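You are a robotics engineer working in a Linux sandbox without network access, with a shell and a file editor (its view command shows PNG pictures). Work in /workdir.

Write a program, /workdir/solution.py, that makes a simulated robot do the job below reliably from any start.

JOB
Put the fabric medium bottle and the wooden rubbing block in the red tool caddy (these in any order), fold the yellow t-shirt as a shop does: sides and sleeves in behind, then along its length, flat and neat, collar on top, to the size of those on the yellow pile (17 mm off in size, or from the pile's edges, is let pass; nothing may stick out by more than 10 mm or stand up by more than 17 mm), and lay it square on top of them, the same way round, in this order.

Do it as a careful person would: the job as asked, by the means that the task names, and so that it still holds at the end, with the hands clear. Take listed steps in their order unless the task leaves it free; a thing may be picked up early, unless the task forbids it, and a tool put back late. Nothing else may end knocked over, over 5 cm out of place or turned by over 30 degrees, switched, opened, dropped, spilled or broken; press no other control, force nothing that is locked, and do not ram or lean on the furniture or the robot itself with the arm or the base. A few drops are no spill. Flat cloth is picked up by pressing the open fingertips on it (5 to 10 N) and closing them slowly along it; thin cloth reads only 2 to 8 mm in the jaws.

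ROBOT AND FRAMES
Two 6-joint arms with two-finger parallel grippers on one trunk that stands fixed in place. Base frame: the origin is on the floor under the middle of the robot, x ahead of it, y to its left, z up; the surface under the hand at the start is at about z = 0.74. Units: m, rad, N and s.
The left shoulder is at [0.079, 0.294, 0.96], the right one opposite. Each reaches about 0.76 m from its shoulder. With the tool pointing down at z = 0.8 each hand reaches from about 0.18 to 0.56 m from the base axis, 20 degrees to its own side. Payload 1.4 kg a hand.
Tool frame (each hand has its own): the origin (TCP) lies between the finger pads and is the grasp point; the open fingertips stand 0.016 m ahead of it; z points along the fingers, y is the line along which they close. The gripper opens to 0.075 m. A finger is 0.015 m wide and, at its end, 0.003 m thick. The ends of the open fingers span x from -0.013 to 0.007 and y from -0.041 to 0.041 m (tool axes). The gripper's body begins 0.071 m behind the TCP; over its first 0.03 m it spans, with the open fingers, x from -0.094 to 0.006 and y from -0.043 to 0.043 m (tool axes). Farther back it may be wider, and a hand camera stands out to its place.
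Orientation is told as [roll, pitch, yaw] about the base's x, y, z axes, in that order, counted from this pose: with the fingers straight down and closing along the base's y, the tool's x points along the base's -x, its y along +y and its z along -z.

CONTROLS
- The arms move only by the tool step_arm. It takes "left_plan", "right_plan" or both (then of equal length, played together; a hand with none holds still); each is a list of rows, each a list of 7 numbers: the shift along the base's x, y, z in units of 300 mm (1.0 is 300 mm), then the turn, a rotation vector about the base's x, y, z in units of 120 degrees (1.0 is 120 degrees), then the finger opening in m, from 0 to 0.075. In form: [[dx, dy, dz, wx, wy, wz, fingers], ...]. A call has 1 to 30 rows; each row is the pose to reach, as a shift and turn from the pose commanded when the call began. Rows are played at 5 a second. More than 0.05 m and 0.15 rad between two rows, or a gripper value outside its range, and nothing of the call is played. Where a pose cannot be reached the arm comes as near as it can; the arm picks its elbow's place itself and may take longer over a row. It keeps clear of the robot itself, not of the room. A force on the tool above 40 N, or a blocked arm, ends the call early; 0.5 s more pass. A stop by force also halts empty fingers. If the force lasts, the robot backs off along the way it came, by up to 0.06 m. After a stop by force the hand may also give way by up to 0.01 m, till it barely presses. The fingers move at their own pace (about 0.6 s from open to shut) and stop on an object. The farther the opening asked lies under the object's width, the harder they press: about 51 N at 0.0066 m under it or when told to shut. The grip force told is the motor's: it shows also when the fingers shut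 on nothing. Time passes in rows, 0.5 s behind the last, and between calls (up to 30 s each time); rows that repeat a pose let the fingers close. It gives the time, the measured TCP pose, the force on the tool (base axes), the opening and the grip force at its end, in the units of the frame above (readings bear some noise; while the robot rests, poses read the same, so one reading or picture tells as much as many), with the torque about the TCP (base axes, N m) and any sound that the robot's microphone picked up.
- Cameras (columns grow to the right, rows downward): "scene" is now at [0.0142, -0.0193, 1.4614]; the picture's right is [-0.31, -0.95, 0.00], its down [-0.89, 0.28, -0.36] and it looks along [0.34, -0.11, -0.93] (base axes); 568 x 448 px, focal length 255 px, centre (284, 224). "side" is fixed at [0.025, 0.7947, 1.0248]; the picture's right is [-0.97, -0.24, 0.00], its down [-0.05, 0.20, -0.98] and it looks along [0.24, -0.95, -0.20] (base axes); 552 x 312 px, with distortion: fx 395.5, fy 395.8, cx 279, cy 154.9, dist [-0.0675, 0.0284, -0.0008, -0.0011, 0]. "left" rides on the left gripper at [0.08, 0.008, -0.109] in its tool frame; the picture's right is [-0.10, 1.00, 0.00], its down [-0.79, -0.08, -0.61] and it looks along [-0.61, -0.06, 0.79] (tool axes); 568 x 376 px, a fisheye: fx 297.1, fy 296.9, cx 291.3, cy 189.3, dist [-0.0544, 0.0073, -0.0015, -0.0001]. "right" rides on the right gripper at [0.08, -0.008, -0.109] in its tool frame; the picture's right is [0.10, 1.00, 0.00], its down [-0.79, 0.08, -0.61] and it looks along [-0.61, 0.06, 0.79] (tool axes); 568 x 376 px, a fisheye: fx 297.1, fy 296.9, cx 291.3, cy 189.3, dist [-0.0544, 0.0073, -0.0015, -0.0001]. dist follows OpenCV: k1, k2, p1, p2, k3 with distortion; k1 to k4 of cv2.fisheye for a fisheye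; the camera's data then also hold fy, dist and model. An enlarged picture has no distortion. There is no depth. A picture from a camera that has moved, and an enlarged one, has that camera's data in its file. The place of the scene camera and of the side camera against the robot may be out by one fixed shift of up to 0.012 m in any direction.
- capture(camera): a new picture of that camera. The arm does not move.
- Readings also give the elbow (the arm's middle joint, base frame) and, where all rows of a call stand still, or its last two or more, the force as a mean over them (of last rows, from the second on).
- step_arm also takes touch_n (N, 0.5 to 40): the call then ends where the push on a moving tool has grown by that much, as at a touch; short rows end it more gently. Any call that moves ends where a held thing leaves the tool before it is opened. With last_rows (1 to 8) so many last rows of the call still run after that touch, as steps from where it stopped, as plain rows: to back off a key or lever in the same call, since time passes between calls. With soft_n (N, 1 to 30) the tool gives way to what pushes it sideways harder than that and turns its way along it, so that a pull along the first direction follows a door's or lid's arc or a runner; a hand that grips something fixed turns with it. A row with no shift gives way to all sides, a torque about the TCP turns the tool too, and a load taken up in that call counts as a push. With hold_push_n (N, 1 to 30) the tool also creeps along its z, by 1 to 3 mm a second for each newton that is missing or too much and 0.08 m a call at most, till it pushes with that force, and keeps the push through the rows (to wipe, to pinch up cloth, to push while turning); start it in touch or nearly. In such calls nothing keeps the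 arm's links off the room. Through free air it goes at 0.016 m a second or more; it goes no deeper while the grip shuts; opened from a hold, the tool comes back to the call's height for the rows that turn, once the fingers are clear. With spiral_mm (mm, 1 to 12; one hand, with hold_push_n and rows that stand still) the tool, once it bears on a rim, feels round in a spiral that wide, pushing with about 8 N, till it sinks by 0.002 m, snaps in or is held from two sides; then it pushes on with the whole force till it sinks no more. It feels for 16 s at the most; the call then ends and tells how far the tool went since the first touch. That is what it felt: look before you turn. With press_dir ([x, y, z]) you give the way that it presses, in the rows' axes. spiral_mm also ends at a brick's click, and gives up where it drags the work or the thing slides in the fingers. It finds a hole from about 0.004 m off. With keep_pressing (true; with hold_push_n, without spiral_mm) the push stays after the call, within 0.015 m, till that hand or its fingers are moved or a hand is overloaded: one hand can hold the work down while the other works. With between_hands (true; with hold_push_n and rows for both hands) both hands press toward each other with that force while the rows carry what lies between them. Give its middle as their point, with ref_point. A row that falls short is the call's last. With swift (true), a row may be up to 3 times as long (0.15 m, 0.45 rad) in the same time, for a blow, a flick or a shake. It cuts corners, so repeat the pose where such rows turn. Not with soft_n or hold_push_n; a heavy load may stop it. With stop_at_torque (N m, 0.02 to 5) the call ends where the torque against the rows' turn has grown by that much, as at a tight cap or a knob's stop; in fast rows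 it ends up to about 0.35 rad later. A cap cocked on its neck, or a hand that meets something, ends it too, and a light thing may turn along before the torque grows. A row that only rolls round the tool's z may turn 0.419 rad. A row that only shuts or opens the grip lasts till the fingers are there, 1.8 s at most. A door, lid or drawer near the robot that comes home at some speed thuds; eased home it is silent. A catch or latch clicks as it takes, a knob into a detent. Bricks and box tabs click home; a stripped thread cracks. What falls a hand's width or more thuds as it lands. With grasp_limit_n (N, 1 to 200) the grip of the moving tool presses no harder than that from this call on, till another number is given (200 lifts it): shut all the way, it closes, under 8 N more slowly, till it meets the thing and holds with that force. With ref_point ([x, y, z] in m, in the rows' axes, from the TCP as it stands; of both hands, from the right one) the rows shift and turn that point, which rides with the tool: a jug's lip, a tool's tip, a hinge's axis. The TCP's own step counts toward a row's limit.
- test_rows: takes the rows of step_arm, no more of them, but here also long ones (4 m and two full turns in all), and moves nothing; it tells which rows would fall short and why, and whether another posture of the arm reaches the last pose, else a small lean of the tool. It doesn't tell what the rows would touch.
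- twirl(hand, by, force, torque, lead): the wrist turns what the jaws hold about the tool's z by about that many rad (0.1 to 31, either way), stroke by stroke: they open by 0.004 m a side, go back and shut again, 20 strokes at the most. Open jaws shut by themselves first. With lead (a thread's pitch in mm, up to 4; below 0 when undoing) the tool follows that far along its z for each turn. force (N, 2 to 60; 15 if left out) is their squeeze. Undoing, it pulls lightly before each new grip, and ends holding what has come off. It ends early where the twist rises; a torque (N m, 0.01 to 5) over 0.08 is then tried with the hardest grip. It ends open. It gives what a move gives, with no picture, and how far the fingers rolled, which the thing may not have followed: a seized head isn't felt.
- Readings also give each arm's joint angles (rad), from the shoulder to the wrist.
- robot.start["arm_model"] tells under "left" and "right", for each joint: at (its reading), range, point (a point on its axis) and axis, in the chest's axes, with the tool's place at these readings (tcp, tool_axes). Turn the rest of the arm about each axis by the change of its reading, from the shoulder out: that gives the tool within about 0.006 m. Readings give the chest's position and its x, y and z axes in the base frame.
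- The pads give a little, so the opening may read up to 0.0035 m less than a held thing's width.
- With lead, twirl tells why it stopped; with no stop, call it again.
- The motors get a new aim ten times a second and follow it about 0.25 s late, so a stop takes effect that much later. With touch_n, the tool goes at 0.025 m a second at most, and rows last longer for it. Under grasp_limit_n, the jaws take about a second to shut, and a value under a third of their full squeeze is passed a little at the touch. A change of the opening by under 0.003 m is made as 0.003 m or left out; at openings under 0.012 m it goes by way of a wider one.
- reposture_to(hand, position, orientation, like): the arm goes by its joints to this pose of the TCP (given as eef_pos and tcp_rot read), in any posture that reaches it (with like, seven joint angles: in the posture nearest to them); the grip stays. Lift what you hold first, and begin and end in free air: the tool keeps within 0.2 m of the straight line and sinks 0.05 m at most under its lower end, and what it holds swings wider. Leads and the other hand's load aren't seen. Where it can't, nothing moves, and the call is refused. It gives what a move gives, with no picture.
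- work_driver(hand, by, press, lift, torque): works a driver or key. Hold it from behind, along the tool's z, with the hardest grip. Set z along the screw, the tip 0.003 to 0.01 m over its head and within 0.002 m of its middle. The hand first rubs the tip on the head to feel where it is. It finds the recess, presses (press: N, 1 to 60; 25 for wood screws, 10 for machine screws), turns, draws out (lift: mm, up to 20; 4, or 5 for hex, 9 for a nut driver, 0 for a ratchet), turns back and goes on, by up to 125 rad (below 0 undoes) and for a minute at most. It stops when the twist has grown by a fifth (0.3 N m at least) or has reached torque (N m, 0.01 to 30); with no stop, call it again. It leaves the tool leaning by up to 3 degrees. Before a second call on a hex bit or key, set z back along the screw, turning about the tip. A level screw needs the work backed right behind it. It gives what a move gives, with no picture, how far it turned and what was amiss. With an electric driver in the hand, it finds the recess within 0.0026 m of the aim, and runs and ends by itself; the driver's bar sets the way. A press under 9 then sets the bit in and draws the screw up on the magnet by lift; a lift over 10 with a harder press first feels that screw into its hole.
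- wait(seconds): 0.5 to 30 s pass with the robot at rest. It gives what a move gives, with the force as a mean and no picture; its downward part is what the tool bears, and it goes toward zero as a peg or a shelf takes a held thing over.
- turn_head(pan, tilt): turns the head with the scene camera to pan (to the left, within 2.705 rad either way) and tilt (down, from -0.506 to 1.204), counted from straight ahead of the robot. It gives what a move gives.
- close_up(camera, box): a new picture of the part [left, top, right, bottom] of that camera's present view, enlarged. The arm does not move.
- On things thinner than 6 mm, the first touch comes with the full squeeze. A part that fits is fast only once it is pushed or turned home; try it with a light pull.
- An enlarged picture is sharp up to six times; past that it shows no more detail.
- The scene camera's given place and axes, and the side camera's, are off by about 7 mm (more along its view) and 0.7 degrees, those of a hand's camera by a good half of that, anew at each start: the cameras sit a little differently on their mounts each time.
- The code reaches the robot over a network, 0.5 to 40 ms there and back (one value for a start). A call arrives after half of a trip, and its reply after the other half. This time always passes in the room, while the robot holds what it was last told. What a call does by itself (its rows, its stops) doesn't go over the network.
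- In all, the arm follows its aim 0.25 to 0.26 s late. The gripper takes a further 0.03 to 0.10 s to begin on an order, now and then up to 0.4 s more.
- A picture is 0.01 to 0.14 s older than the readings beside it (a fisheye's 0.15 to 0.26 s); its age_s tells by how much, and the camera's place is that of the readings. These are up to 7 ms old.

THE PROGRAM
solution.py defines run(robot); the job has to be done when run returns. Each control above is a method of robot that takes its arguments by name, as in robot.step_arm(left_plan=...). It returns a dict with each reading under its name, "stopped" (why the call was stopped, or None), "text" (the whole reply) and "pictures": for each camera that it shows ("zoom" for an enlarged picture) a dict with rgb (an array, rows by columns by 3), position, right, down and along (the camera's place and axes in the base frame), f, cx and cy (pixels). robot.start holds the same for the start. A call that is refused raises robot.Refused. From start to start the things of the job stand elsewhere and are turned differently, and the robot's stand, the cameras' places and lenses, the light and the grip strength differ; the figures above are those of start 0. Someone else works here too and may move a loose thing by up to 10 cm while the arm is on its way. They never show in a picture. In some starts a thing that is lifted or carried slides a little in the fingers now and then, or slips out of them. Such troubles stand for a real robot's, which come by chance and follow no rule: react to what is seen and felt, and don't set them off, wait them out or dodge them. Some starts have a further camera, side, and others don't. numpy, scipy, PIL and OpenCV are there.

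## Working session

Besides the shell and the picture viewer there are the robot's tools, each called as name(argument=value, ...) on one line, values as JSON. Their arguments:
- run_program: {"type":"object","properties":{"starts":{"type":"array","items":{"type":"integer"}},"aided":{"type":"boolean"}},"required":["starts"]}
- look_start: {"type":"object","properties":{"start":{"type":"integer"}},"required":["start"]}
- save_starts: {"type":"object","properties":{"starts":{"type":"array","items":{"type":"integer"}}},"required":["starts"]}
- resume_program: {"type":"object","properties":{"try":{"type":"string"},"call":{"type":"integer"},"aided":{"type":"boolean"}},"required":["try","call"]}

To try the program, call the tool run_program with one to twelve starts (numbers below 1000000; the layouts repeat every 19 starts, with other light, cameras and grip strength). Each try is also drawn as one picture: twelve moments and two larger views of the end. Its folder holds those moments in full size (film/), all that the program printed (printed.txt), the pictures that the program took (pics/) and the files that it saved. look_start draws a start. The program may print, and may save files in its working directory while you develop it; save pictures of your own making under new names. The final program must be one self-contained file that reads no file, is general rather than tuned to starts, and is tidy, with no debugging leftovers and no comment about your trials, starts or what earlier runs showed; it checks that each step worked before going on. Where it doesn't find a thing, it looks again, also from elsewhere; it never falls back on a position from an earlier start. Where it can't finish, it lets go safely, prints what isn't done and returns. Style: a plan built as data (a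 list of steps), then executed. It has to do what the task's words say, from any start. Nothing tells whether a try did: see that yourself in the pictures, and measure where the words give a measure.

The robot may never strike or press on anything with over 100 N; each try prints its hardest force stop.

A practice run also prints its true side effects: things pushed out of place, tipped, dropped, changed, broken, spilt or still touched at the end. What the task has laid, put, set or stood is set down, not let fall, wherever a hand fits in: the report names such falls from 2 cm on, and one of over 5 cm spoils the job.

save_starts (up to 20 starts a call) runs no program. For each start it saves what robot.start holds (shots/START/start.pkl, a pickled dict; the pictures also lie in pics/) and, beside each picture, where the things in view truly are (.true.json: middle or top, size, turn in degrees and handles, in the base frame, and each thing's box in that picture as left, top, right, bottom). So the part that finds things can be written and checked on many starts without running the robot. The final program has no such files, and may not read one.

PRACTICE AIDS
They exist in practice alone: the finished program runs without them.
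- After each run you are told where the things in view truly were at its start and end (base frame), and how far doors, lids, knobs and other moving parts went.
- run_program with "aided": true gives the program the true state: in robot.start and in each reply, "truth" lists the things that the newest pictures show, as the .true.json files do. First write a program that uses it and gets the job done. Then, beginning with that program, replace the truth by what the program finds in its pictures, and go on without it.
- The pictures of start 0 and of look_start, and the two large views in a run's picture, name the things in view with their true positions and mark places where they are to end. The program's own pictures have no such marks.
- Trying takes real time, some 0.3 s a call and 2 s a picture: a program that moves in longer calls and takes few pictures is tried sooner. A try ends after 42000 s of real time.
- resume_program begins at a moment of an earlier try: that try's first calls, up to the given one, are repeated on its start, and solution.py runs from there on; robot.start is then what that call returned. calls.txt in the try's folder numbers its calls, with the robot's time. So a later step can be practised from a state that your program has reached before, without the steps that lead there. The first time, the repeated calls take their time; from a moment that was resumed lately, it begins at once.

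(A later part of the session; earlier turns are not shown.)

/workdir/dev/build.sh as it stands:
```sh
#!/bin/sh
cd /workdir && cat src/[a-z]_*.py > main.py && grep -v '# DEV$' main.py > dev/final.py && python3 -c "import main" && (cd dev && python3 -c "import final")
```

```bash
cd /workdir; cat src/f_fold.py
```

```text
# ---------------------------------------------------------------- cloth

PINCH_OPENING, PINCH_PUSH = 0.045, 5
FOUR_PLIES, BOTH_PLIES, ONE_PLY = 0.003, 0.0023, 0.0013
RIDGE, HOVER = 0.018, 0.062
NEAREST_TIP = (0.218, -np.inf, -np.inf)
# The way of the opening fingers as (outward, up, opening).
RELEASE = [(0.008, 0.0, 0.024), (0.016, 0.03, 0.024)]


def touching_height(pose):
    """How high the fingertips' middle is when their lowest corner is on the cloth."""
    return CLOTH_Z + np.abs(np.sin(np.radians(pose.lean[1:]))) @ [0.01, pose.opening / 2]


def pinch_pose(job, hand, point, yaw, pitch, **limits):
    pose = Pose(raised(point, CLOTH_Z + 0.005), np.array([yaw, pitch, 0]), PINCH_OPENING)
    return job.arms.posture(hand, pose, PINCH_CHANGES, **limits)


def press_on(job, poses, lags):
    """Sets the open fingertips on the cloth, level, and learns the arms' error in height from the touch."""
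    arms = job.arms
    job.approach({hand: pose.shifted(0.04 * UP - lags[hand]) for hand, pose in poses.items()})
    arms.play([{hand: arms.levelled(hand, pose).shifted(0.01 * UP - lags[hand]) for hand, pose in poses.items()}], pace=0.02)
    if arms.touch_down(poses, PINCH_PUSH):
        for hand, pose in poses.items():
            arms.correct(hand, np.clip(touching_height(pose) - arms.measured(hand).tip[2], -0.02, 0.02) * UP)


def pinch(job, places, outline, least=BOTH_PLIES, along=np.zeros(3), skew=1.0, inward=np.zeros(2)):
    """Presses the open fingertips on the cloth and closes them along it.

    places gives each hand's (point, yaw, pitch); outline is cloth for the hands' cameras to go by.
    In the direction `along` both hands have to miss their points alike, to within `skew`.
    A hand that gets too little tries again, opened wider and shifted by `inward`.
    """
    arms, misses = job.arms, {}
    poses = {hand: pinch_pose(job, hand, *place) or pinch_pose(job, hand, *place, slack=0.012)
             for hand, place in places.items()}
    if None in poses.values():
        raise Trouble("the shirt is out of reach")
    lags = job.home_in({hand: pose.shifted(HOVER * UP) for hand, pose in poses.items()}, outline)
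    for attempt in range(4):
        for _ in range(4):
            press_on(job, poses, lags)
            for hand, pose in poses.items():
                if along.any():
                    job.sight(hand, outline)
                misses[hand] = LEVEL @ (arms.measured(hand).tip - pose.tip)
            print("misses", misses)  # DEV
            if all(np.linalg.norm(misses[hand]) < 0.007 for hand in poses) and np.ptp(np.dot(list(misses.values()), along)) < skew:
                break
            others = [misses[hand] @ along * along for hand in misses if hand not in poses]
            lags = {hand: lags[hand] + misses[hand] - sum(others) for hand in poses}
            arms.play([{hand: arms.aim[hand].shifted(0.03 * UP) for hand in poses}])
        else:
            press_on(job, poses, lags)
        arms.grip(poses, 0.0, hold_push_n=PINCH_PUSH, **DOWNWARD)
        poses = {hand: pose.opened(pose.opening + 0.005).shifted(raised(inward, 0.0)) for hand, pose in poses.items()
                 if not (least if attempt < 2 else ONE_PLY) <= arms.width(hand) < 0.016}
        if not poses:
            return
        arms.play([{hand: arms.aim[hand].shifted(rise * UP).opened(pose.opening) for hand, pose in poses.items()}
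                   for rise in (0.01, 0.04)])
    raise Trouble("the fingers get no hold on the shirt")


def carry_cloth(job, ways, pace):
    if not job.arms.move(ways, pace):
        raise Trouble("an arm was stopped while it carried the shirt")
    if min(map(job.arms.width, ways)) < 0.001:
        raise Trouble("the shirt slipped out of the fingers")


def let_go(job, hands, outward, way=RELEASE):
    """Opens the fingers so that they wipe the pinched ridge outward, and takes the hands away."""
    arms, outward = job.arms, raised(outward, 0.0)
    arms.move({hand: [Pose(np.maximum(arms.aim[hand].tip + out * outward + up * UP, NEAREST_TIP), arms.aim[hand].lean, opening)
                      for out, up, opening in way] for hand in hands}, pace=0.016)
    arms.park(hands, rise=0.06)


# ---------------------------------------------------------------- the sides

# The strip tapers toward the hem, so that the hem half is hidden behind the collar half in the end.
HEM_POINT, SHOULDER_POINT, SIDE_POINT = np.array([(0.028, 0.085), (0.392, 0.095), (0.13, 0.135)])
HEM_END, COLLAR_END = SHIRT_OUTLINE[SHIRT_OUTLINE[:, 0] < 0.12], SHIRT_OUTLINE[SHIRT_OUTLINE[:, 0] > 0.24]
HEM_RANGE, STRIP_ANGLE, STRIP_Y = (0.26, 0.303), -4.8, -0.032
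TAUT, RETRY_INWARD = 0.012, 0.006
# Each hand's way as (distance to the right of where it ends, height): up till the shirt hangs free, down to
# the right so that the right side lies face down, and back over it so that the left side goes under.
ZIGZAGS = {"left": [(-0.07, 0.35)] * 4 + [(0.014, 0.311), (0.144, 0.231), (0.231, 0.163),
                                           (0.192, 0.163), (0.095, 0.052), (0.06, 0.026), (RIDGE, 0.012)],
           "right": [(-0.052, 0.357)] * 4 + [(0.033, 0.318), (0.166, 0.238), (0.263, 0.174),
                                             (0.224, 0.174), (0.103, 0.056), (0.06, 0.026), (RIDGE, 0.012)]}
# A hem that is laid right at the table's edge comes out wider, unless the hand goes this much lower.
EDGE_DIP = 0.008
# A hand in the air droops by this part of its reach beyond some distance.
DROOP, DROOP_FROM = 0.12, 0.66
# How each hand is rolled on its way back.
TRAILING = {"left": -30, "right": 0}


def locate_shirt(job, guess, outline):
    for _ in range(2):
        view = job.look(shirt_box(guess))
        fit = fit_outline(view, guess, outline)
        if fit:
            return fit[0], chart(view, shirt_box(fit[0]), CLOTH_Z)
        guess = guess_shirt(job.look_round()) or guess
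    raise Trouble("the shirt does not lie flat where it can be seen")


def hem_in_reach(job):
    """Whether the left hand can pinch the hem with its fingers square to the fold line, and with some reach to spare."""
    pose = pinch_pose(job, "left", job.shirt.at(HEM_POINT) + (0, -0.006), job.shirt.angle, 0)
    return pose is not None and abs(pose.lean[0] - job.shirt.angle) < 15


def shoulder_in_reach(job):
    pose = pinch_pose(job, "right", job.shirt.at(SHOULDER_POINT), job.shirt.angle, 25, slack=0.035)
    return pose is not None and pose.lean[1] < 34


def pinch_and_draw(job, point, part, in_reach, beyond=0.0):
    """Pinches the flat shirt with the left hand and draws it, away from its middle, till it is in reach."""
    arms = job.arms
    shirt, outline = locate_shirt(job, job.shirt, part)
    pinch(job, {"left": (shirt.at(point), shirt.angle, 0)}, outline, inward=RETRY_INWARD * shirt.axes[0])
    way = normed(point - SHIRT_MIDDLE)
    for pull in np.arange(0, 0.16, 0.005):
        job.shirt = shirt.shifted(pull * way)
        if job.shirt.origin[0] < 0.212 or in_reach(job):
            break
    job.shirt = job.shirt.shifted(beyond * way)
    left = Pose(arms.measured("left").tip + raised(job.shirt.origin - shirt.origin, 0.008),
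                np.array([*arms.aim["left"].lean[:2], -10]), 0.0)
    right = pinch_pose(job, "right", job.shirt.at(SHOULDER_POINT), shirt.angle, 25)
    carry_cloth(job, {"left": [arms.posture("left", left, other=right, margin=0.025) or left]}, 0.02)


def take_hem(job):
    """Pinches the left fold line at the hem, anew if a ply slips out. A shirt far to the right is first drawn by its side."""
    job.shirt, _ = locate_shirt(job, job.shirt, SHIRT_OUTLINE)
    if not hem_in_reach(job):
        pinch_and_draw(job, SIDE_POINT, SHIRT_OUTLINE, hem_in_reach, beyond=0.015)
        let_go(job, ["left"], job.shirt.axes[1])
    pinch_and_draw(job, HEM_POINT, HEM_END, shoulder_in_reach)
    if job.arms.width("left") < BOTH_PLIES:
        let_go(job, ["left"], job.shirt.axes[1])
        pinch_and_draw(job, HEM_POINT, HEM_END, shoulder_in_reach)


def take_shoulder(job):
    job.shirt, outline = locate_shirt(job, job.shirt, COLLAR_END)
    pinch(job, {"right": (job.shirt.at(SHOULDER_POINT), job.shirt.angle, 25)}, outline, inward=-RETRY_INWARD * job.shirt.axes[0])


def fold_sides(job):
    """Lifts the shirt by the held line and lays it down in a zigzag, which puts both sides in behind."""
    arms = job.arms
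    crease = Frame(np.array([np.clip(job.table_edge + 0.02, *HEM_RANGE), STRIP_Y]), STRIP_ANGLE)
    held = {hand: arms.measured(hand) for hand in HANDS}
    line = held["right"].tip - held["left"].tip
    span, start = np.linalg.norm(line) + TAUT, crease.shifted((HEM_POINT[0] - TAUT / 2, 0))
    shortenings = span - np.sqrt(span ** 2 - np.square(np.subtract(*ZIGZAGS.values())).sum(1))
    ways = {}
    for hand, places in (("left", shortenings), ("right", np.full_like(shortenings, span))):
        lean = np.array([arms.aim[hand].lean[0] + crease.angle - heading(line), arms.aim[hand].lean[1], 0])
        lift = DROOP * max(start.origin[0] + places[0] - DROOP_FROM, 0.0)
        lift -= EDGE_DIP * (hand == "left" and crease.origin[0] < job.table_edge + 0.013)
        ways[hand] = [replace(arms.aim[hand], tip=held[hand].tip + 0.04 * UP)]
        ways[hand] += [Pose(raised(start.at((u, -aside)), CLOTH_Z + height + lift * (height > 0.1)), lean, 0.0)
                       for u, (aside, height) in zip(places, ZIGZAGS[hand])]
        ways[hand][-3:] = [replace(pose, lean=lean + (0, 0, TRAILING[hand])) for pose in ways[hand][-3:]]
    carry_cloth(job, {hand: way[:5] for hand, way in ways.items()}, pace=0.025)
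    carry_cloth(job, {hand: way[5:8] for hand, way in ways.items()}, pace=0.025)
    carry_cloth(job, {hand: way[8:] for hand, way in ways.items()}, pace=0.025)
    across = raised(crease.axes[1], 0.0)
    arms.settle({hand: way[-1] for hand, way in ways.items()}, keep=np.outer(across, across))
    let_go(job, HANDS, crease.axes[1])
    job.shirt = crease.shifted((SHIRT_LENGTH, -FOLDED_WIDTH / 2))
    job.hook("strip")  # DEV


# ---------------------------------------------------------------- the partly folded shirt

# From here on the shirt's frame has its origin on the middle line, level with the collar's tips.
STRIP_THICKNESS, PACKET_THICKNESS = 0.011, 0.026


def see_folded(job, length, z):
    """A view of the partly folded shirt, and the points that it covers at height z."""
    middle = job.shirt.shifted((-length / 2, 0))
    for box in (box_round(middle.at(CORNERS * [length, FOLDED_WIDTH]), 0.06), TABLE_AREA):
        view = job.look(box)
        patches = cloth_patches(view, box, [z], length / 10)
        if patches:
            return view, min(patches, key=lambda patch: np.linalg.norm(patch.mean(0) - middle.origin))
    raise Trouble("the shirt is not in view")


def folded_edges(view, points, thickness):
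    """The edges in space of the partly folded shirt: its rim half way up, its print on top."""
    inside, outline = cKDTree(points[::7]), []
    for part, inner in ((0.4, False), (1.0, True)):
        edges = chart(view, box_round(points, 0.02), CLOTH_Z + part * thickness)
        cover = inside.query_ball_point(edges[:, :2], 0.01, return_length=True)
        outline.append(edges[(cover > 0) & ((cover > 36) == inner)])
    return np.vstack(outline)


def frame_through(marks, points):
    """The frame in which two points lie at two marks, the first of them exactly."""
    return Frame(points[0], heading(points[0] - points[1]) - heading(marks[0] - marks[1])).shifted(-marks[0])


def find_marks(job, view, points, floor, thickness):
    """The middles of the collar and of the print of the partly folded shirt."""
    oval = next(find_prints(view, box_round(points, 0.0), floor + thickness), None)
    if oval is None:
        raise Trouble("the shirt does not lie face up")
    neck = find_neck(view, Frame(oval.origin, job.shirt.angle).shifted(-PRINT_FROM_COLLAR), floor + 0.008)
    guess = oval.shifted(-PRINT_FROM_COLLAR) if neck is None else frame_through([np.zeros(2), PRINT_FROM_COLLAR], [neck, oval.origin])
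    return np.array([find_collar(view, guess, floor + 0.003), oval.origin])


def side_line(frame, points, side):
    """A frame along the left (1) or right (-1) edge of the shirt with its sides folded in."""
    u, v = frame.local(points).T
    stations = np.arange(0.05 - SHIRT_LENGTH, -0.055, 0.01)
    edge = [side * np.max(side * v[abs(u - station) < 0.002], initial=-1.0) for station in stations]
    slope, offset = np.polyfit(stations, edge, 1)
    return Frame(frame.at((0, offset)), frame.angle + np.degrees(np.arctan(slope)))


def measure_strip(job):
    """Sets the frame of the shirt with its sides folded in, and the places of its marks. Returns its width and edges."""
    view, points = see_folded(job, SHIRT_LENGTH, CLOTH_Z + 0.4 * STRIP_THICKNESS)
    marks = find_marks(job, view, points, CLOTH_Z, STRIP_THICKNESS)
    job.shirt = Frame(marks[0], job.shirt.angle)
    for _ in range(2):
        left, right = (side_line(job.shirt, points, side) for side in (1, -1))
        job.shirt = Frame((left.origin + right.origin) / 2, (left.angle + right.angle) / 2)
    job.marks = job.shirt.local(marks)
    middle = (-SHIRT_LENGTH / 2, 0)
    return np.linalg.norm(left.at(middle) - right.at(middle)), folded_edges(view, points, STRIP_THICKNESS)


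def measure_packet(job):
    """Sets the frame, the length and the edges of the folded shirt."""
    view, points = see_folded(job, FOLDED_LENGTH, CLOTH_Z + 0.4 * PACKET_THICKNESS)
    job.shirt = frame_through(job.marks, find_marks(job, view, points, CLOTH_Z, PACKET_THICKNESS))
    u, v = job.shirt.local(points).T
    job.packet_length = -np.mean([u[abs(v - side * PINCH_ASIDE) < 0.008].min(initial=0.0) for side in (1, -1)])
    job.packet_edges = folded_edges(view, points, PACKET_THICKNESS)


# ---------------------------------------------------------------- the length

# How far the last fold lies from the collar's tips, and each pinch from the middle line. The left hand gathers
# its ridge short of its aim, so the line of the pinches slants.
FOLD_FROM_COLLAR, PINCH_ASIDE, FOLD_SLANT = 0.222, 0.06, 0.005
# How the hands are held across the shirt, as (yaw, pitch) at two distances from the robot: leaning apart, side by side.
CROSS_RANGE, CROSS_LEANS = (0.3, 0.5), {"left": [(-98, 38), (-88, 44)], "right": [(78, 36), (78, 36)]}
# The way of the held fold as (distance from its farthest or nearest place, height): up and on, which draws the hem
# after it, then back over the hem half. It stays low, so that the sides and sleeves stay in.
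RISING = [(-0.03, 0.07), (0.0, 0.11)]
TUCKING = [(0.085, 0.11), (0.042, 0.066), (0.014, 0.032), (0.0, 0.018)]
NEAREST_FOLD, FARTHEST_FOLD, FOLD_ADVANCE = 0.262, 0.595, 0.072


def held_pose(hand, point, z, tilt=0):
    """A pose of a hand that holds the shirt across; a tilt swings its fingertips toward the collar."""
    yaw, pitch = (np.interp(point[0], CROSS_RANGE, angles) for angles in zip(*CROSS_LEANS[hand]))
    return Pose(raised(point, z), np.array([yaw, pitch, SIDES[hand] * tilt]), 0.0)
< truncated lines 279-383 >
..._PRESS)
        job.shirt = goal.shifted((job.packet_length, 0))
        measure_packet(job)
        job.hook("pushed")  # DEV
        if misplacement(behind_fold(job), place, PACKET_SLACK) < tolerance:
            return
    raise Trouble("the shirt does not slide")


def pile_rows(job, frames):
    """The right hand's poses on one spot of the pile as it goes through some frames, with the fingertips side by side."""
    for spot, yaw, pitch in itertools.product(PILE_SPOTS, (0, -10, 10, -20, 20), sorted(range(-20, 42, 4), key=abs)):
        poses = [Pose(raised(frame.at(spot), PILE_Z + 0.003), np.array([frame.angle + yaw, pitch, 0]), 0.075) for frame in frames]
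        if all(job.arms.allows("right", pose.tip, pose.lean)[0] for pose in poses):
            return [{"right": pose} for pose in poses]
    raise Trouble("the pile is out of reach")


def fetch_pile(job):
    """Slides the pile in line with the shirt, behind its fold."""
    job.pile_home = see_pile(job, job.pile.origin)
    job.set_pile(job.pile_home, PILE_Z)
    goal = behind_fold(job)
    for tolerance in (1.0, 1.0, 2.2):
        beside = [goal.shifted((0, -0.22))] if goal.local(job.pile.origin)[1] < -0.25 else []
        slide(job, pile_rows(job, [job.pile, *beside, goal]), PILE_PRESS)
        job.set_pile(see_pile(job, goal.origin), PILE_Z)
        if misplacement(job.pile, goal) < tolerance:
            return
    raise Trouble("the pile does not come within reach of both hands")


# ---------------------------------------------------------------- onto the pile

# How far from the fold it is pinched, and how far the fold ends up behind the hands.
FOLD_PINCH, FOLD_OVERRUN = 0.026, 0.03
# The way of the held fold as (distance short of its end, height over the pile, tilt of the hands): first so high that
# the shirt's ends climb the pile's edge, then down. It goes higher still if they take the pile along.
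CLIMBING = [(0.19, 0.078, 15), (0.145, 0.078, 15), (0.1, 0.075, 15), (0.055, 0.058, 5)]
LANDING = [(0.022, 0.035, 0), (0.0, 0.016, 0)]
MORE_LIFT, MOST_LIFT, MOST_STEER = 0.025, 0.05, 6.0
# The way of the opening fingers that lays the pinched fold over, as (outward, up, opening).
SMOOTHING = [(0.012, 0.0, 0.03), (0.02, 0.01, 0.03), (0.034, 0.004, 0.03), (0.042, -0.004, 0.03), (0.042, 0.03, 0.03)]


def pile_view(job):
    return job.look(box_round(job.pile.origin, 0.19))


def near_end(job, view):
    """The edges of the pile's near end and print, which stay in view while the shirt is drawn on, in the pile's frame."""
    edges = chart(view, box_round(job.pile.origin, 0.16), PILE_Z - 0.007)
    outline = np.column_stack([job.pile.local(edges), edges[:, 2], edges[:, 3:] @ job.pile.axes.T])
    return outline[(outline[:, 0] < -0.06) & (abs(outline[:, 1]) < 0.11)]


def follow_pile(job, pile_end):
    """Looks whether the pile's near end is where it was. If it is not, notes where the pile is and returns True."""
    view = pile_view(job)
    gaps, _ = cKDTree(near_end(job, view)[:, :2]).query(pile_end[abs(pile_end[:, 3]) > 0.7, :2])
    fit = np.mean(gaps < 0.004) < 0.35 and fit_outline(view, job.pile, pile_end, least=60)
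    print("LAY still", np.mean(gaps < 0.004), len(gaps), fit)  # DEV
    if fit:
        job.set_pile(fit[0], PILE_Z)
    return bool(fit)


def fold_row(job, held, pile, short, height, tilt=0, steer=0.0):
    """The poses in which the hands hold the fold over a pile."""
    fold = Frame(pile.at((FOLD_OVERRUN - job.packet_length / 2 + short, 0)), pile.angle + steer)
    middle = (held["left"][0] + held["right"][0]) / 2
    return {hand: held_pose(hand, fold.at(held[hand] + (-middle, 0.002 * side)), PILE_Z + height, tilt) for hand, side in SIDES.items()}


def carry_fold(job, *rows):
    carry_cloth(job, {hand: [row[hand] for row in rows] for hand in HANDS}, 0.02)


def climb_pile(job, held, pile_end):
    """Draws the held shirt up the pile's edge. A pile that comes along is slid back under the hands."""
    place, lift = job.pile, 0.0
    carry_fold(job, *({hand: held_pose(hand, job.shirt.at(held[hand]), z, tilt) for hand in HANDS}
                      for z, tilt in ((CLOTH_Z + 0.035, 0), (PILE_Z + CLIMBING[0][1], 15))))
    for short, height, tilt in CLIMBING:
        for _ in range(3):
            carry_fold(job, fold_row(job, held, job.pile, short, height + lift, tilt))
            job.hook("climb")  # DEV
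            if not follow_pile(job, pile_end):
                break
            lift = min(lift + MORE_LIFT, MOST_LIFT)
            if misplacement(job.pile, place) > 0.8:
                rows = [fold_row(job, held, pile, min(short, 0.13), 0.02) for pile in (job.pile, place)]
                carry_fold(job, rows[0])
                press_along(job, rows, PILE_PRESS / 2)
                job.set_pile(place, PILE_Z)
                carry_fold(job, fold_row(job, held, place, short + 0.04, height + lift, tilt))
                follow_pile(job, pile_end)


def collar_miss(job, short):
    """How far from its place over the pile the collar of the held shirt is, along the pile and to its left."""
    goal = job.pile.shifted(job.marks[0] + (job.packet_length / 2 + short, 0))
    collar = find_neck(pile_view(job), goal.shifted((0.012, 0)), PILE_Z + 0.012)
    print("LAY", job.pile, collar is not None and goal.local(collar))  # DEV
    return np.zeros(2) if collar is None else goal.local(collar)


def lay_on_pile(job):
    """Takes the folded shirt by its fold and draws it up onto the pile, which pulls both its halves straight."""
    length, pile_end = job.packet_length, near_end(job, pile_view(job))
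    held = pinch_across(job, FOLD_PINCH - length, np.vstack([job.packet_edges, job.pile.place(PILE_OUTLINE)]), BOTH_PLIES, skew=0.004)
    print("held", held)  # DEV
    climb_pile(job, held, pile_end)
    steer = 0.0
    for (last, _, _), (short, height, tilt) in zip([CLIMBING[-1], *LANDING], LANDING):
        beyond, aside = collar_miss(job, last)
        steer = np.clip(steer - 0.8 * np.degrees(aside / length), -MOST_STEER, MOST_STEER)
        print("LAY steer", steer)  # DEV
        carry_fold(job, fold_row(job, held, job.pile, short or np.clip(-beyond / 2, -0.005, 0.01), height, tilt, steer))
        job.hook("over")  # DEV
    let_go(job, HANDS, -job.pile.axes[0], SMOOTHING)
    job.set_pile(job.pile, PILE_Z + PACKET_THICKNESS)
    job.hook("done")  # DEV


# ---------------------------------------------------------------- the shirt's sides

PILE_SIDE, NEAT, LET_PASS = 0.0945, 0.004, 0.017
# Where along the pile its sides are patted, and the way of the shut fingers as (distance from its side, height over it).
PAT_PLACES = (0.075, 0.04, 0.0)
PAT = [(0.036, -0.002), (0.014, -0.001), (-0.003, 0.005)]


def feel_for_table(job, pose):
    """Sets the right fingertips down at a pose, level. Returns the height at which they meet something."""
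    arms = job.arms
    arms.move({"right": [pose.shifted(0.11 * UP)]})
    arms.settle({"right": pose}, keep=LEVEL)
    arms.play([{"right": replace(arms.levelled("right", pose), tip=raised(arms.aim["right"].tip, TABLE_Z + 0.02))}], pace=0.015)
    arms.touch_down(["right"], PUSH_DOWN)
    return arms.measured("right").tip[2]


def overhangs(job):
    """How far the shirt reaches beyond the left (1) and the right (-1) side of the pile."""
    patches = cloth_patches(pile_view(job), box_round(job.pile.origin, 0.19), [PILE_Z + 0.01], 0.02)
    if not patches:
        raise Trouble("the pile is not in view")
    u, v = job.pile.local(patches[0]).T
    return {side: np.max(side * v[u > -0.04]) - PILE_SIDE for side in (1, -1)}


def pat_side(job, side, overhang, deeper):
    """Pushes what hangs over one side of the pile back in, with the flat of the right hand's shut fingers."""
    arms = job.arms

    def pose(along, gap, z):
        return Pose(raised(job.pile.at((along, side * (PILE_SIDE + gap))), z), np.array([job.pile.angle, 13, 0]), 0.0)

    clear = max(PAT[0][0], overhang + 0.018)
    floor = feel_for_table(job, pose(PAT_PLACES[0], clear, TABLE_Z + 0.01))
    top = PILE_Z + np.clip(floor - TABLE_Z, -0.008, 0.008)
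    for along in PAT_PLACES:
        way = [pose(along, clear, top + PAT[0][1])] + [pose(along, gap - deeper, top + height) for gap, height in PAT[1:]]
        arms.play([{"right": way[0]}], pace=0.02)
        arms.settle({"right": way[0]})
        lag = (arms.measured("right").tip - arms.aim["right"].tip) * UP
        arms.play([{"right": step.shifted(-lag)} for step in way[1:]], pace=0.01)
        arms.settle({"right": way[-1]})
        arms.play([{"right": pose(along, clear, top + PAT[-1][1]).shifted(-lag)}], pace=0.02)
    arms.park(["right"], rise=0.08)


def square_sides(job):
    """Pats in the edges of the shirt that hang over the pile's sides."""
    for deeper in (0.0, 0.005):
        hanging = {side: overhang for side, overhang in overhangs(job).items() if overhang > NEAT + deeper / 2}
        print("OVERHANG", overhangs(job))  # DEV
        if not hanging:
            return
        for side, overhang in hanging.items():
            pat_side(job, side, overhang, deeper)
        job.hook("patted")  # DEV
    print("OVERHANG", overhangs(job))  # DEV
    if max(overhangs(job).values()) > LET_PASS:
        raise Trouble("the shirt hangs over the pile's side")


# ---------------------------------------------------------------- the pile's way back

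# The fingertips push the pile's left foot, just over the table, in strokes that are short enough to keep that height.
PUSH_DOWN, PUSH_HEIGHT, PUSH_ASIDE = 4, 0.004, FOLDED_WIDTH / 2 + 0.016
FIRST_STROKE, LONGEST_STROKE = 0.12, 0.21
# How they are set down beside it, as (gap, pitch), the best first.
PUSH_STARTS = [(0.034, -8), (0.034, -4), (0.026, -4), (0.034, 0), (0.024, 0), (0.03, 6), (0.018, 4), (0.018, 8)]
LESS_YAW = np.outer(np.arange(0, -32, -2), (1, 0, 0))
# The sharpest turn that a pushed pile follows, in degrees a metre, and how far off its middle it is pushed for that.
SHARPEST_TURN, TURN_LEVER = 140, 0.024
# How far the right wrist turns the hand's yaw past the heading of its arm.
WRIST_TURN = 120


def push_pose(job, pile, along=0.0, pitch=-8):
    """The right hand at the left foot of a pile, as square to it as the wrist turns; None if it is out of reach."""
    pose = Pose(raised(pile.at((along, PUSH_ASIDE)), TABLE_Z + 0.01), np.array([job.square_yaw + pile.angle, pitch, 0]), 0.075)
    return job.arms.posture("right", pose, LESS_YAW, slack=0.016)


def rim_room(job, pose):
    """The gap between the sloping backs of the fingers and the caddy's rim."""
    backs = Frame(pose.tip[:2], pose.lean[0]).at([(0.055 - 0.0014 * pose.lean[1], side * 0.05) for side in (1, -1)])
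    return job.caddy.outside(CADDY_SIZE, backs).min()


def steering(job, goal):
    """The length and the turn (degrees a metre) of the first of the gentlest strokes that take the pile to goal.

    A pushed pile goes square to the two fingertips, so it is steered like a cart, as far as the wrist turns.
    """
    distance = job.pile.origin[1] - goal.origin[1]
    count = min(int(np.ceil(distance / LONGEST_STROKE)), 4)
    turns = np.array(list(itertools.product(np.linspace(-1, 1, 15), repeat=count)))
    x, angle, step = job.pile.origin[0], job.pile.angle, distance / count / 8
    for k in range(8 * count):
        reach = x + 1j * (job.pile.origin[1] - (k + 1) * step + PUSH_ASIDE) - complex(*SHOULDERS["right"][:2])
        angle = np.minimum(angle + SHARPEST_TURN * turns[:, k // 8] * step, np.angle(reach, deg=True) + WRIST_TURN - job.square_yaw)
        x = x + step * np.tan(np.radians(angle))
    costs = np.square((x - goal.origin[0]) / 0.008) + np.square((angle - goal.angle) / 10) + np.square(turns).sum(1)
    return -job.pile.local(goal.origin)[1] / count, SHARPEST_TURN * turns[costs.argmin(), 0]


def stroke(job, length, turn, farther):
    """The right hand's poses for one push, from a place beside the pile that is as clear of the caddy as may be."""
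    pile, lever = job.pile, 0.005 - TURN_LEVER * turn / SHARPEST_TURN
    starts = [(pose, along) for along, (gap, pitch) in itertools.product(np.linspace(lever, -0.04, 3), PUSH_STARTS)
              if (pose := push_pose(job, pile.shifted((0, gap + farther)), along, pitch))]
    if not starts:
        raise Trouble("the hand does not get beside the pile")
    start, along = max(starts, key=lambda found: min(rim_room(job, found[0]), 0.0))
    poses, count = [start], int(np.ceil(length / 0.02))
    while len(poses) < count + 2 and (pose := push_pose(job, pile, along, start.lean[1])):
        poses.append(pose)
        pile = Frame(pile.origin, pose.lean[0] - job.square_yaw).shifted((0, -length / count))
        pile = Frame(pile.origin, pile.angle + turn * length / count)
    return poses


def push_pile(job, length, turn):
    """Makes one stroke. Fingers that land on something are set down anew, a little farther off or nearer."""
    arms = job.arms
    for farther in (0.0, 0.012, -0.008):
        poses = stroke(job, length, turn, farther)
        floor = feel_for_table(job, poses[0])
        if floor < TABLE_Z + 0.015:
            z, roll = min(floor, TABLE_Z + 0.007) + PUSH_HEIGHT, arms.aim["right"].lean * (0, 0, 1)
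            if arms.play([{"right": Pose(raised(pose.tip, z), pose.lean + roll, pose.opening)} for pose in poses], pace=0.022):
                arms.settle({"right": poses[-1]}, keep=LEVEL)
            job.pile = Frame(arms.measured("right").tip[:2], arms.aim["right"].lean[0] - job.square_yaw).shifted((0, -PUSH_ASIDE))
            arms.play([{"right": arms.aim["right"].shifted(raised(0.025 * job.pile.axes[1], 0.012))}])
            break
    arms.park(["right"], rise=0.1)


def is_home(pile, home):
    return np.linalg.norm(pile.origin - home.origin) < 0.045 and abs(pile.angle - home.angle) < 25


def return_pile(job):
    """Slides the pile back to its place, and checks that by the print of the shirt that lies on top."""
    home, job.shirt = job.pile_home, None
    if home is None or is_home(job.pile, home):
        return
    job.arms.obstacles.pop("pile", None)
    marker, _ = see_print(job, job.pile.origin, job.pile_top)
    slip, twist = marker.local(job.pile.origin), job.pile.angle - marker.angle
    for longest in [FIRST_STROKE] + [LONGEST_STROKE] * 5:
        if job.pile.local(home.origin)[1] > -0.022:
            break
        length, turn = steering(job, home)
        print("PILE stroke", length, turn)  # DEV
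        push_pile(job, min(length, longest), turn)
        print("PILE pushed", job.pile)  # DEV
        marker, _ = see_print(job, job.pile.origin, job.pile_top)
        job.square_yaw = np.clip(job.square_yaw + 0.8 * (job.pile.angle - marker.angle - twist), 82, 100)
        job.pile = Frame(marker.at(slip), marker.angle + twist)
        print("PILE", job.pile, home, job.square_yaw)  # DEV
        job.hook("home")  # DEV
    if not is_home(job.pile, home):
        raise Trouble("the pile is not back in its place")
```

```bash
cd /workdir; sed -n 275,385p src/f_fold.py; cat src/g_run.py
```

```text
def held_pose(hand, point, z, tilt=0):
    """A pose of a hand that holds the shirt across; a tilt swings its fingertips toward the collar."""
    yaw, pitch = (np.interp(point[0], CROSS_RANGE, angles) for angles in zip(*CROSS_LEANS[hand]))
    return Pose(raised(point, z), np.array([yaw, pitch, SIDES[hand] * tilt]), 0.0)


def pressing_lean(job, hand, point):
    """The (yaw, pitch) for pressing on the shirt at a point, with room left in the wrist to level the fingertips."""
    pose = held_pose(hand, point, CLOTH_Z + 0.005)
    return (job.arms.posture(hand, pose, PINCH_CHANGES[:500], rolls=(-4, 4), slack=0.012) or pose).lean[:2]


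def pinch_across(job, u, outline, least, skew, slant=0.0):
    """Pinches the folded shirt near both its sides. Returns where in its frame each hand holds it."""
    points = {hand: job.shirt.at((u + side * slant, side * PINCH_ASIDE)) for hand, side in SIDES.items()}
    pinch(job, {hand: (point, *pressing_lean(job, hand, point)) for hand, point in points.items()},
          outline, least, raised(job.shirt.axes[0], 0.0), skew)
    return {hand: job.shirt.local(job.arms.measured(hand).tip) for hand in HANDS}


def fold_length(job):
    """Lifts the middle of the shirt and lays the collar half over the hem half, whose end is left curled under."""
    width, outline = measure_strip(job)
    print("width", width, job.shirt, job.marks)  # DEV
    held = pinch_across(job, -FOLD_FROM_COLLAR, outline, FOUR_PLIES, skew=0.0015, slant=FOLD_SLANT)
    print("held", held)  # DEV
    fold = job.shirt.shifted((-FOLD_FROM_COLLAR, 0))
    nearest = max(NEAREST_FOLD, job.table_edge + 0.02) - fold.origin[0]
    farthest = min(FARTHEST_FOLD - fold.origin[0], FOLD_ADVANCE)
    way = [(0.0, 0.03)] + [(farthest + u, height) for u, height in RISING] + [(nearest + u, height) for u, height in TUCKING]
    carry_cloth(job, {hand: [held_pose(hand, fold.at((u, held[hand][1] + 0.002 * side)), CLOTH_Z + height) for u, height in way]
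                      for hand, side in SIDES.items()}, 0.03)
    job.hook("top")  # DEV
    job.shirt = job.shirt.shifted((nearest - RIDGE, 0))
    let_go(job, HANDS, -fold.axes[0])
    job.hook("folded")  # DEV


# ---------------------------------------------------------------- sliding

PILE_SPOTS, PILE_PRESS = [(0, 0), (-0.03, 0.015), (-0.05, 0.03)], 12
PACKET_SPOT, PACKET_PRESS = np.array([0.074, 0.05]), 5
# How far the left fingertips keep from the bottle's cap, so that the camera of the leaning hand passes the bottle.
CAMERA_SWEEP = 0.19
WORKING_ANGLE, WORKING_GAP, WORKING_RANGE = 2.0, 0.02, (-0.15, -0.098)
# How far from its place a thing that has been slid may lie: along it, across it and in degrees.
PILE_SLACK, PACKET_SLACK = np.array([(0.014, 0.014, 6), (0.015, 0.03, 11)])


def misplacement(frame, goal, slack=PILE_SLACK):
    """How many times the slack a frame lies from its goal."""
    return np.max(np.abs([*goal.local(frame.origin), frame.angle - goal.angle]) / slack)


def press_along(job, rows, force):
    """From just over the first row ({hand: pose}), presses on what lies there and slides it through the others."""
    arms = job.arms
    if arms.touch_down(rows[0], force):
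        offsets = {hand: arms.measured(hand).tip - start.tip for hand, start in rows[0].items()}
        twists = {hand: arms.aim[hand].lean - start.lean for hand, start in rows[0].items()}
        for row in rows[1:] + rows[-1:] * 2:
            misses = {hand: LEVEL @ (end.tip + offsets[hand] - arms.measured(hand).tip) for hand, end in row.items()}
            if max(map(np.linalg.norm, misses.values())) > 0.004:
                arms.play([{hand: Pose(arms.aim[hand].tip + misses[hand], end.lean + twists[hand], end.opening)
                            for hand, end in row.items()}], pace=0.02, hold_push_n=force, **DOWNWARD)
    eased = {hand: replace(arms.aim[hand], tip=raised(arms.measured(hand).tip, arms.aim[hand].tip[2])) for hand in rows[0]}
    arms.play([eased, {hand: pose.shifted(0.04 * UP) for hand, pose in eased.items()}], pace=0.015)


def slide(job, rows, force):
    """Sets the fingertips on what lies at the first row, slides it through the others and takes the hands away."""
    arms = job.arms
    arms.move({hand: [start.shifted(0.08 * UP), start.shifted(0.035 * UP)] for hand, start in rows[0].items()})
    arms.play([{hand: arms.levelled(hand, start).shifted(0.015 * UP) for hand, start in rows[0].items()}])
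    press_along(job, rows, force)
    arms.park(list(rows[0]))


def working_place(job):
    """Where the pile is put for the shirt to be laid on it: within reach of both hands, a hand's room from the caddy."""
    y = np.clip(job.arms.obstacles["caddy"][0][1] - FOLDED_WIDTH / 2 - 0.11, *WORKING_RANGE)
    return Frame(np.array([max(0.357, job.table_edge + 0.06), y]), WORKING_ANGLE)


def behind_fold(job):
    """The place for the pile in line with the folded shirt."""
    return job.shirt.shifted((-job.packet_length - WORKING_GAP - FOLDED_LENGTH / 2, 0))


def packet_rows(job, goal):
    """Both hands' poses on the folded shirt as its fold goes to a frame. They lean all along as they have to there."""
    fold = job.shirt.shifted((-job.packet_length, 0))
    leans = {hand: np.append(pressing_lean(job, hand, goal.at(PACKET_SPOT * (1, side))), 0) for hand, side in SIDES.items()}
    room = job.arms.obstacles[BOTTLE.name][0][1] - CAMERA_SWEEP - fold.at(PACKET_SPOT)[1]
    rows = []
    for part in np.linspace(0, 1, 2 + int(np.linalg.norm(goal.origin - fold.origin) / 0.045)):
        frame, spot = fold.towards(goal, part).shifted((0, np.clip(room, -0.014, 0.0))), PACKET_SPOT + (0, 0.002 * (part > 0))
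        rows.append(job.arms.leaning({hand: Pose(raised(frame.at(spot * (1, side)), CLOTH_Z + 0.008), leans[hand], 0.02)
                                      for hand, side in SIDES.items()}))
    return rows


def push_shirt_out(job):
    """Slides the folded shirt outward with both hands, to make room for the pile between it and the robot."""
    place = working_place(job)
    goal = place.shifted((FOLDED_LENGTH / 2 + WORKING_GAP, 0))
    measure_packet(job)
    for tolerance in (1.0, 1.5, 2.5):
        slide(job, packet_rows(job, goal), PACKET_PRESS)
        job.shirt = goal.shifted((job.packet_length, 0))
        measure_packet(job)

# ---------------------------------------------------------------- the plan

def let_go_safely(job):
    """Lowers whatever the hands hold until it is borne, opens them and takes them clear."""
    arms = job.arms
    shut = [hand for hand in HANDS if arms.aim[hand].opening == 0]
    if shut:
        arms.lower(shut, CLOTH_Z + 0.015, 8)
        arms.grip(shut, 0.06)
    arms.park()


PLAN = [
    ("look over the table", survey),
    ("put the bottle in the caddy", put_in_caddy, BOTTLE),
    ("put the block in the caddy", put_in_caddy, BLOCK),
    ("take the shirt by the hem", take_hem),
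    ("take the shirt by the shoulder", take_shoulder),
    ("fold the sides and sleeves in behind", fold_sides),
    ("fold the shirt along its length", fold_length),
    ("slide the shirt outward", push_shirt_out),
    ("draw the pile within reach of both hands", fetch_pile),
    ("lay the shirt on the pile", lay_on_pile),
    ("square the shirt with the pile", square_sides),
    ("slide the pile back to its place", return_pile),
]
TIDYING_UP = [("let go safely", let_go_safely), PLAN[-1]]


def carry_out(job, steps):
    """Does steps in order until one fails. Returns the names of those that are not done."""
    for number, (name, action, *arguments) in enumerate(steps):
        try:
            action(job, *arguments)
        except Exception as trouble:
            print(f"Could not {name}: {trouble}.")
            return [step[0] for step in steps[number:]]
    return []


def run(robot):
    job = Job(robot)
    undone = carry_out(job, PLAN)
    if undone and not carry_out(job, TIDYING_UP):
        undone = undone[:-1]
    print(f"Not done: {'; '.join(undone)}." if undone else "Done.")
```

```bash
cd /workdir; sh dev/build.sh; cp -r src dev/src_044; time timeout 550 python3 dev/dry.py -q 2>&1 | tail -40
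```

```text
== 0 (0.193, -0.14, 0.338, -0.506, 10)
== 1 (0.243, -0.19, 0.424, -0.567, -5)
== 2 (0.293, -0.29, 0.425, -0.682, 3)
  push_shirt_out  t=20 cpu=0.6 {'slackL': 0.022, 'slackR': 0.043, 'gap': 0.025, 'room': -0.011, 'turn': 0}
== 3 (0.193, -0.19, 0.321, -0.572, 14)
== 4 (0.343, -0.14, 0.444, -0.469, -2)
== 5 (0.193, -0.19, 0.379, -0.571, -4)
== 6 (0.243, -0.14, 0.395, -0.537, -5)
== 7 (0.293, -0.19, 0.44, -0.583, -4)
== 8 (0.293, -0.24, 0.416, -0.618, 8)
  return_pile     t=56 cpu=1.8 {'slackL': 0.171, 'slackR': 0.0, 'gap': 0.204, 'room': 0.032, 'turn': 0} [ 0.426 -0.618] 0
== 9 (0.343, -0.19, 0.498, -0.587, 1)
== 10 (0.243, -0.19, 0.368, -0.542, -5)
== 11 (0.243, -0.24, 0.406, -0.611, 10)
  push_shirt_out  t=20 cpu=0.6 {'slackL': 0.023, 'slackR': 0.045, 'gap': 0.024, 'room': -0.009, 'turn': 0}
== 12 (0.193, -0.24, 0.345, -0.611, 5)
  push_shirt_out  t=20 cpu=0.6 {'slackL': 0.023, 'slackR': 0.045, 'gap': 0.025, 'room': -0.008, 'turn': 0}
== 13 (0.343, -0.14, 0.501, -0.533, 5)
== 14 (0.293, -0.29, 0.483, -0.669, -10)
  push_shirt_out  t=20 cpu=0.7 {'slackL': 0.022, 'slackR': 0.043, 'gap': 0.025, 'room': -0.011, 'turn': 0}
== 15 (0.243, -0.24, 0.394, -0.614, -16)
  push_shirt_out  t=20 cpu=0.7 {'slackL': 0.023, 'slackR': 0.045, 'gap': 0.024, 'room': -0.009, 'turn': 0}
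== 16 (0.293, -0.14, 0.391, -0.537, -1)
== 17 (0.193, -0.24, 0.324, -0.644, 5)
  push_shirt_out  t=20 cpu=0.8 {'slackL': 0.023, 'slackR': 0.045, 'gap': 0.025, 'room': -0.008, 'turn': 0}
== 18 (0.193, -0.09, 0.404, -0.485, -1)
== 98 (0.343, -0.24, 0.51, -0.64, 8)
== 99 (0.293, -0.29, 0.49, -0.69, -12)
  push_shirt_out  t=20 cpu=0.8 {'slackL': 0.022, 'slackR': 0.043, 'gap': 0.025, 'room': -0.011, 'turn': 0}
real	3m14.030s
user	3m11.084s
sys	0m0.519s
```

```bash
cd /workdir; ls dev/src_044; cat dev/sol042.py | head -60; ls runs | tail -5
```

```text
a_head.py
b_view.py
c_find.py
d_arms.py
e_job.py
f_fold.py
g_run.py
import sys; sys.path.insert(0,'/workdir/dev')
from harness import *
def side(spy,pts):
    if 'sv' not in spy.__dict__:
        try: spy.sv=M.View(spy.capture(camera='side')['pictures']['side'])
        except spy.Refused: spy.sv=None
    if spy.sv is None: return
    px=spy.sv.project(np.array(pts)); lo=np.clip(px.min(0),0,(500,280)).astype(int); hi=np.clip(px.max(0),lo+30,(552,312)).astype(int)
    try: spy.close_up(camera='side',box=[*lo.tolist(),*hi.tolist()])
    except Exception as e: log('side failed',e)
def hook(job,tag):
    if tag in('climb','over','top'): return
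    spy=job.robot; log('HOOK',tag)
    if tag=='strip': side(spy,[(.2,-.04,.72),(.75,-.04,.72),(.2,-.2,.85)])
    elif tag=='top':
        x,y=job.arms.aim['left'].tip[:2]
        side(spy,[(x-.06,y+.05,.73),(x+.28,y+.05,.73),(x-.06,y-.15,.86),(x+.28,y-.15,.86)])
    else:
        x,y=job.pile.origin if tag in('laid','done','home','over','climb','patted') else job.shirt.at((-.115,0))
        d=.3 if tag in('over','climb') else .16
        side(spy,[(x-.16,y+.1,.73),(x+d,y+.1,.73),(x-.16,y-.1,.88),(x+d,y-.1,.88)])
        if tag in('done','patted'): job.look((x-.17,x+.17,y-.17,y+.17))
    spy.wait(seconds=.5); truth(spy,tag)
M.Job.hook=hook
def run(robot):
    drive(robot,steps=None)
043_start114
043_start116
043_start118
043_start126
043_start131
```

```bash
cd /workdir; cp dev/final.py solution.py; cp solution.py dev/sol044_final.py; grep -c DEV solution.py; wc -l solution.py
```

```text
0
1716 solution.py
```

run_program(starts=[134,138,139,140,141,143])

```text
start 134: the program ran to its end; ended at 426 s after 359 calls; force stops 0; side effects: none; picture: runs/044_start134/film.png
truly, at the start (base frame, m): fabric medium bottle middle [0.267, 0.031, 0.79], turned -107.0 degrees; tool caddy top [0.398, 0.195, 0.744], turned -90.0 degrees; wooden rubbing block middle [0.437, 0.059, 0.757], turned -46.0 degrees; yellow t-shirt middle [0.474, -0.19, 0.742], its own corners (two of the hem, then the upper outer ends) [[0.243, -0.023, 0.742], [0.243, -0.356, 0.742], [0.589, -0.442, 0.743], [0.589, 0.063, 0.743]], the middle of its top edge [0.677, -0.19, 0.742], 100% lying open; red tool caddy middle [0.398, 0.195, 0.76], turned -90.0 degrees
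truly, at the end (base frame, m): fabric medium bottle middle [0.353, 0.206, 0.794], turned -76.0 degrees; tool caddy top [0.398, 0.195, 0.744], turned -90.0 degrees; wooden rubbing block middle [0.444, 0.19, 0.761], turned -77.0 degrees; yellow t-shirt middle [0.411, -0.557, 0.792], its own corners (two of the hem, then the upper outer ends) [[0.512, -0.532, 0.792], [0.509, -0.583, 0.791], [0.452, -0.483, 0.791], [0.45, -0.611, 0.795]], the middle of its top edge [0.523, -0.546, 0.79], 27% lying open; red tool caddy middle [0.398, 0.195, 0.76], turned -90.0 degrees
Done.

start 138: the program ran to its end; ended at 320 s after 263 calls; force stops 0; side effects: none; picture: runs/044_start138/film.png
truly, at the start (base frame, m): fabric medium bottle middle [0.242, 0.024, 0.79], turned -107.0 degrees; tool caddy top [0.348, 0.195, 0.744], turned -90.0 degrees; wooden rubbing block middle [0.387, 0.066, 0.757], turned -49.0 degrees; yellow t-shirt middle [0.424, -0.19, 0.742], its own corners (two of the hem, then the upper outer ends) [[0.193, -0.023, 0.742], [0.193, -0.356, 0.742], [0.539, -0.442, 0.743], [0.539, 0.062, 0.743]], the middle of its top edge [0.627, -0.19, 0.742], 100% lying open; red tool caddy middle [0.348, 0.195, 0.76], turned -90.0 degrees
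truly, at the end (base frame, m): fabric medium bottle middle [0.302, 0.214, 0.794], turned -87.0 degrees; tool caddy top [0.348, 0.195, 0.744], turned -90.0 degrees; wooden rubbing block middle [0.385, 0.19, 0.761], turned -76.0 degrees; yellow t-shirt middle [0.366, -0.559, 0.794], its own corners (two of the hem, then the upper outer ends) [[0.46, -0.547, 0.799], [0.459, -0.582, 0.791], [0.411, -0.494, 0.791], [0.406, -0.615, 0.795]], the middle of its top edge [0.471, -0.569, 0.794], 25% lying open; red tool caddy middle [0.348, 0.195, 0.76], turned -90.0 degrees; flank fin middle [0.528, 0.624, 0.771], turned -90.0 degrees; title plaque middle [0.468, 0.675, 0.767], turned -90.0 degrees
Done.

start 139: the program ran to its end; ended at 395 s after 344 calls; force stops 0; side effects: none; picture: runs/044_start139/film.png
truly, at the start (base frame, m): fabric medium bottle middle [0.325, 0.129, 0.79], turned -53.0 degrees; tool caddy top [0.398, 0.245, 0.744], turned -90.0 degrees; wooden rubbing block middle [0.465, 0.129, 0.757], turned -59.0 degrees; yellow t-shirt middle [0.474, -0.14, 0.742], its own corners (two of the hem, then the upper outer ends) [[0.243, 0.027, 0.742], [0.243, -0.306, 0.742], [0.589, -0.392, 0.743], [0.589, 0.112, 0.743]], the middle of its top edge [0.677, -0.14, 0.742], 100% lying open; red tool caddy middle [0.398, 0.245, 0.76], turned -90.0 degrees
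truly, at the end (base frame, m): fabric medium bottle middle [0.353, 0.263, 0.794], turned -10.0 degrees; tool caddy top [0.398, 0.245, 0.744], turned -90.0 degrees; wooden rubbing block middle [0.44, 0.242, 0.761], turned -80.0 degrees; yellow t-shirt middle [0.38, -0.533, 0.793], its own corners (two of the hem, then the upper outer ends) [[0.489, -0.511, 0.791], [0.466, -0.584, 0.79], [0.426, -0.475, 0.791], [0.413, -0.596, 0.802]], the middle of its top edge [0.492, -0.531, 0.79], 27% lying open; red tool caddy middle [0.398, 0.245, 0.76], turned -90.0 degrees
Done.

start 140: the program ran to its end; ended at 355 s after 293 calls; force stops 0; side effects: none; picture: runs/044_start140/film.png
truly, at the start (base frame, m): fabric medium bottle middle [0.397, 0.075, 0.79], turned -88.0 degrees; tool caddy top [0.448, 0.195, 0.744], turned -90.0 degrees; wooden rubbing block middle [0.487, 0.021, 0.757], turned -52.0 degrees; yellow t-shirt middle [0.524, -0.19, 0.742], its own corners (two of the hem, then the upper outer ends) [[0.293, -0.023, 0.742], [0.293, -0.356, 0.742], [0.639, -0.442, 0.743], [0.639, 0.063, 0.743]], the middle of its top edge [0.727, -0.19, 0.742], 100% lying open; red tool caddy middle [0.448, 0.195, 0.76], turned -90.0 degrees
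truly, at the end (base frame, m): fabric medium bottle middle [0.399, 0.215, 0.794], turned -53.0 degrees; tool caddy top [0.448, 0.195, 0.744], turned -90.0 degrees; wooden rubbing block middle [0.494, 0.191, 0.761], turned -75.0 degrees; yellow t-shirt middle [0.422, -0.564, 0.793], its own corners (two of the hem, then the upper outer ends) [[0.509, -0.529, 0.787], [0.51, -0.606, 0.786], [0.481, -0.504, 0.792], [0.459, -0.634, 0.798]], the middle of its top edge [0.541, -0.581, 0.783], 28% lying open
Done.

start 141: the program ran to its end; ended at 402 s after 334 calls; force stops 0; side effects: none; picture: runs/044_start141/film.png
truly, at the start (base frame, m): fabric medium bottle middle [0.376, 0.038, 0.79], turned -61.0 degrees; tool caddy top [0.448, 0.145, 0.744], turned -90.0 degrees; wooden rubbing block middle [0.529, 0.032, 0.757], turned -89.0 degrees; yellow t-shirt middle [0.524, -0.24, 0.742], its own corners (two of the hem, then the upper outer ends) [[0.293, -0.073, 0.742], [0.293, -0.406, 0.742], [0.639, -0.492, 0.743], [0.639, 0.012, 0.743]], the middle of its top edge [0.727, -0.24, 0.742], 100% lying open; red tool caddy middle [0.448, 0.145, 0.76], turned -90.0 degrees
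truly, at the end (base frame, m): fabric medium bottle middle [0.4, 0.163, 0.794], turned -4.0 degrees; tool caddy top [0.448, 0.145, 0.744], turned -90.0 degrees; wooden rubbing block middle [0.48, 0.146, 0.761], turned -78.0 degrees; yellow t-shirt middle [0.406, -0.604, 0.793], its own corners (two of the hem, then the upper outer ends) [[0.504, -0.563, 0.791], [0.508, -0.619, 0.791], [0.446, -0.547, 0.791], [0.435, -0.661, 0.795]], the middle of its top edge [0.511, -0.607, 0.791], 26% lying open
Done.

start 143: the program ran to its end; ended at 415 s after 344 calls; force stops 0; side effects: none; picture: runs/044_start143/film.png
truly, at the start (base frame, m): fabric medium bottle middle [0.328, 0.014, 0.79], turned -85.0 degrees; tool caddy top [0.398, 0.195, 0.744], turned -90.0 degrees; wooden rubbing block middle [0.43, 0.013, 0.757], turned -71.0 degrees; yellow t-shirt middle [0.474, -0.19, 0.742], its own corners (two of the hem, then the upper outer ends) [[0.243, -0.023, 0.742], [0.243, -0.356, 0.742], [0.589, -0.442, 0.743], [0.589, 0.062, 0.743]], the middle of its top edge [0.677, -0.19, 0.742], 100% lying open; red tool caddy middle [0.398, 0.195, 0.76], turned -90.0 degrees; folded yellow t-shirt middle [0.368, -0.542, 0.771], turned -95.0 degrees; folded yellow t-shirt middle [0.378, -0.544, 0.75], turned -98.0 degrees
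truly, at the end (base frame, m): fabric medium bottle middle [0.358, 0.21, 0.794], turned -62.0 degrees; tool caddy top [0.398, 0.195, 0.744], turned -90.0 degrees; wooden rubbing block middle [0.446, 0.19, 0.761], turned -77.0 degrees; yellow t-shirt middle [0.358, -0.538, 0.793], its own corners (two of the hem, then the upper outer ends) [[0.465, -0.484, 0.788], [0.462, -0.61, 0.788], [0.395, -0.466, 0.793], [0.396, -0.586, 0.802]], the middle of its top edge [0.465, -0.562, 0.786], 28% lying open; red tool caddy middle [0.398, 0.195, 0.76], turned -90.0 degrees
Done.
```

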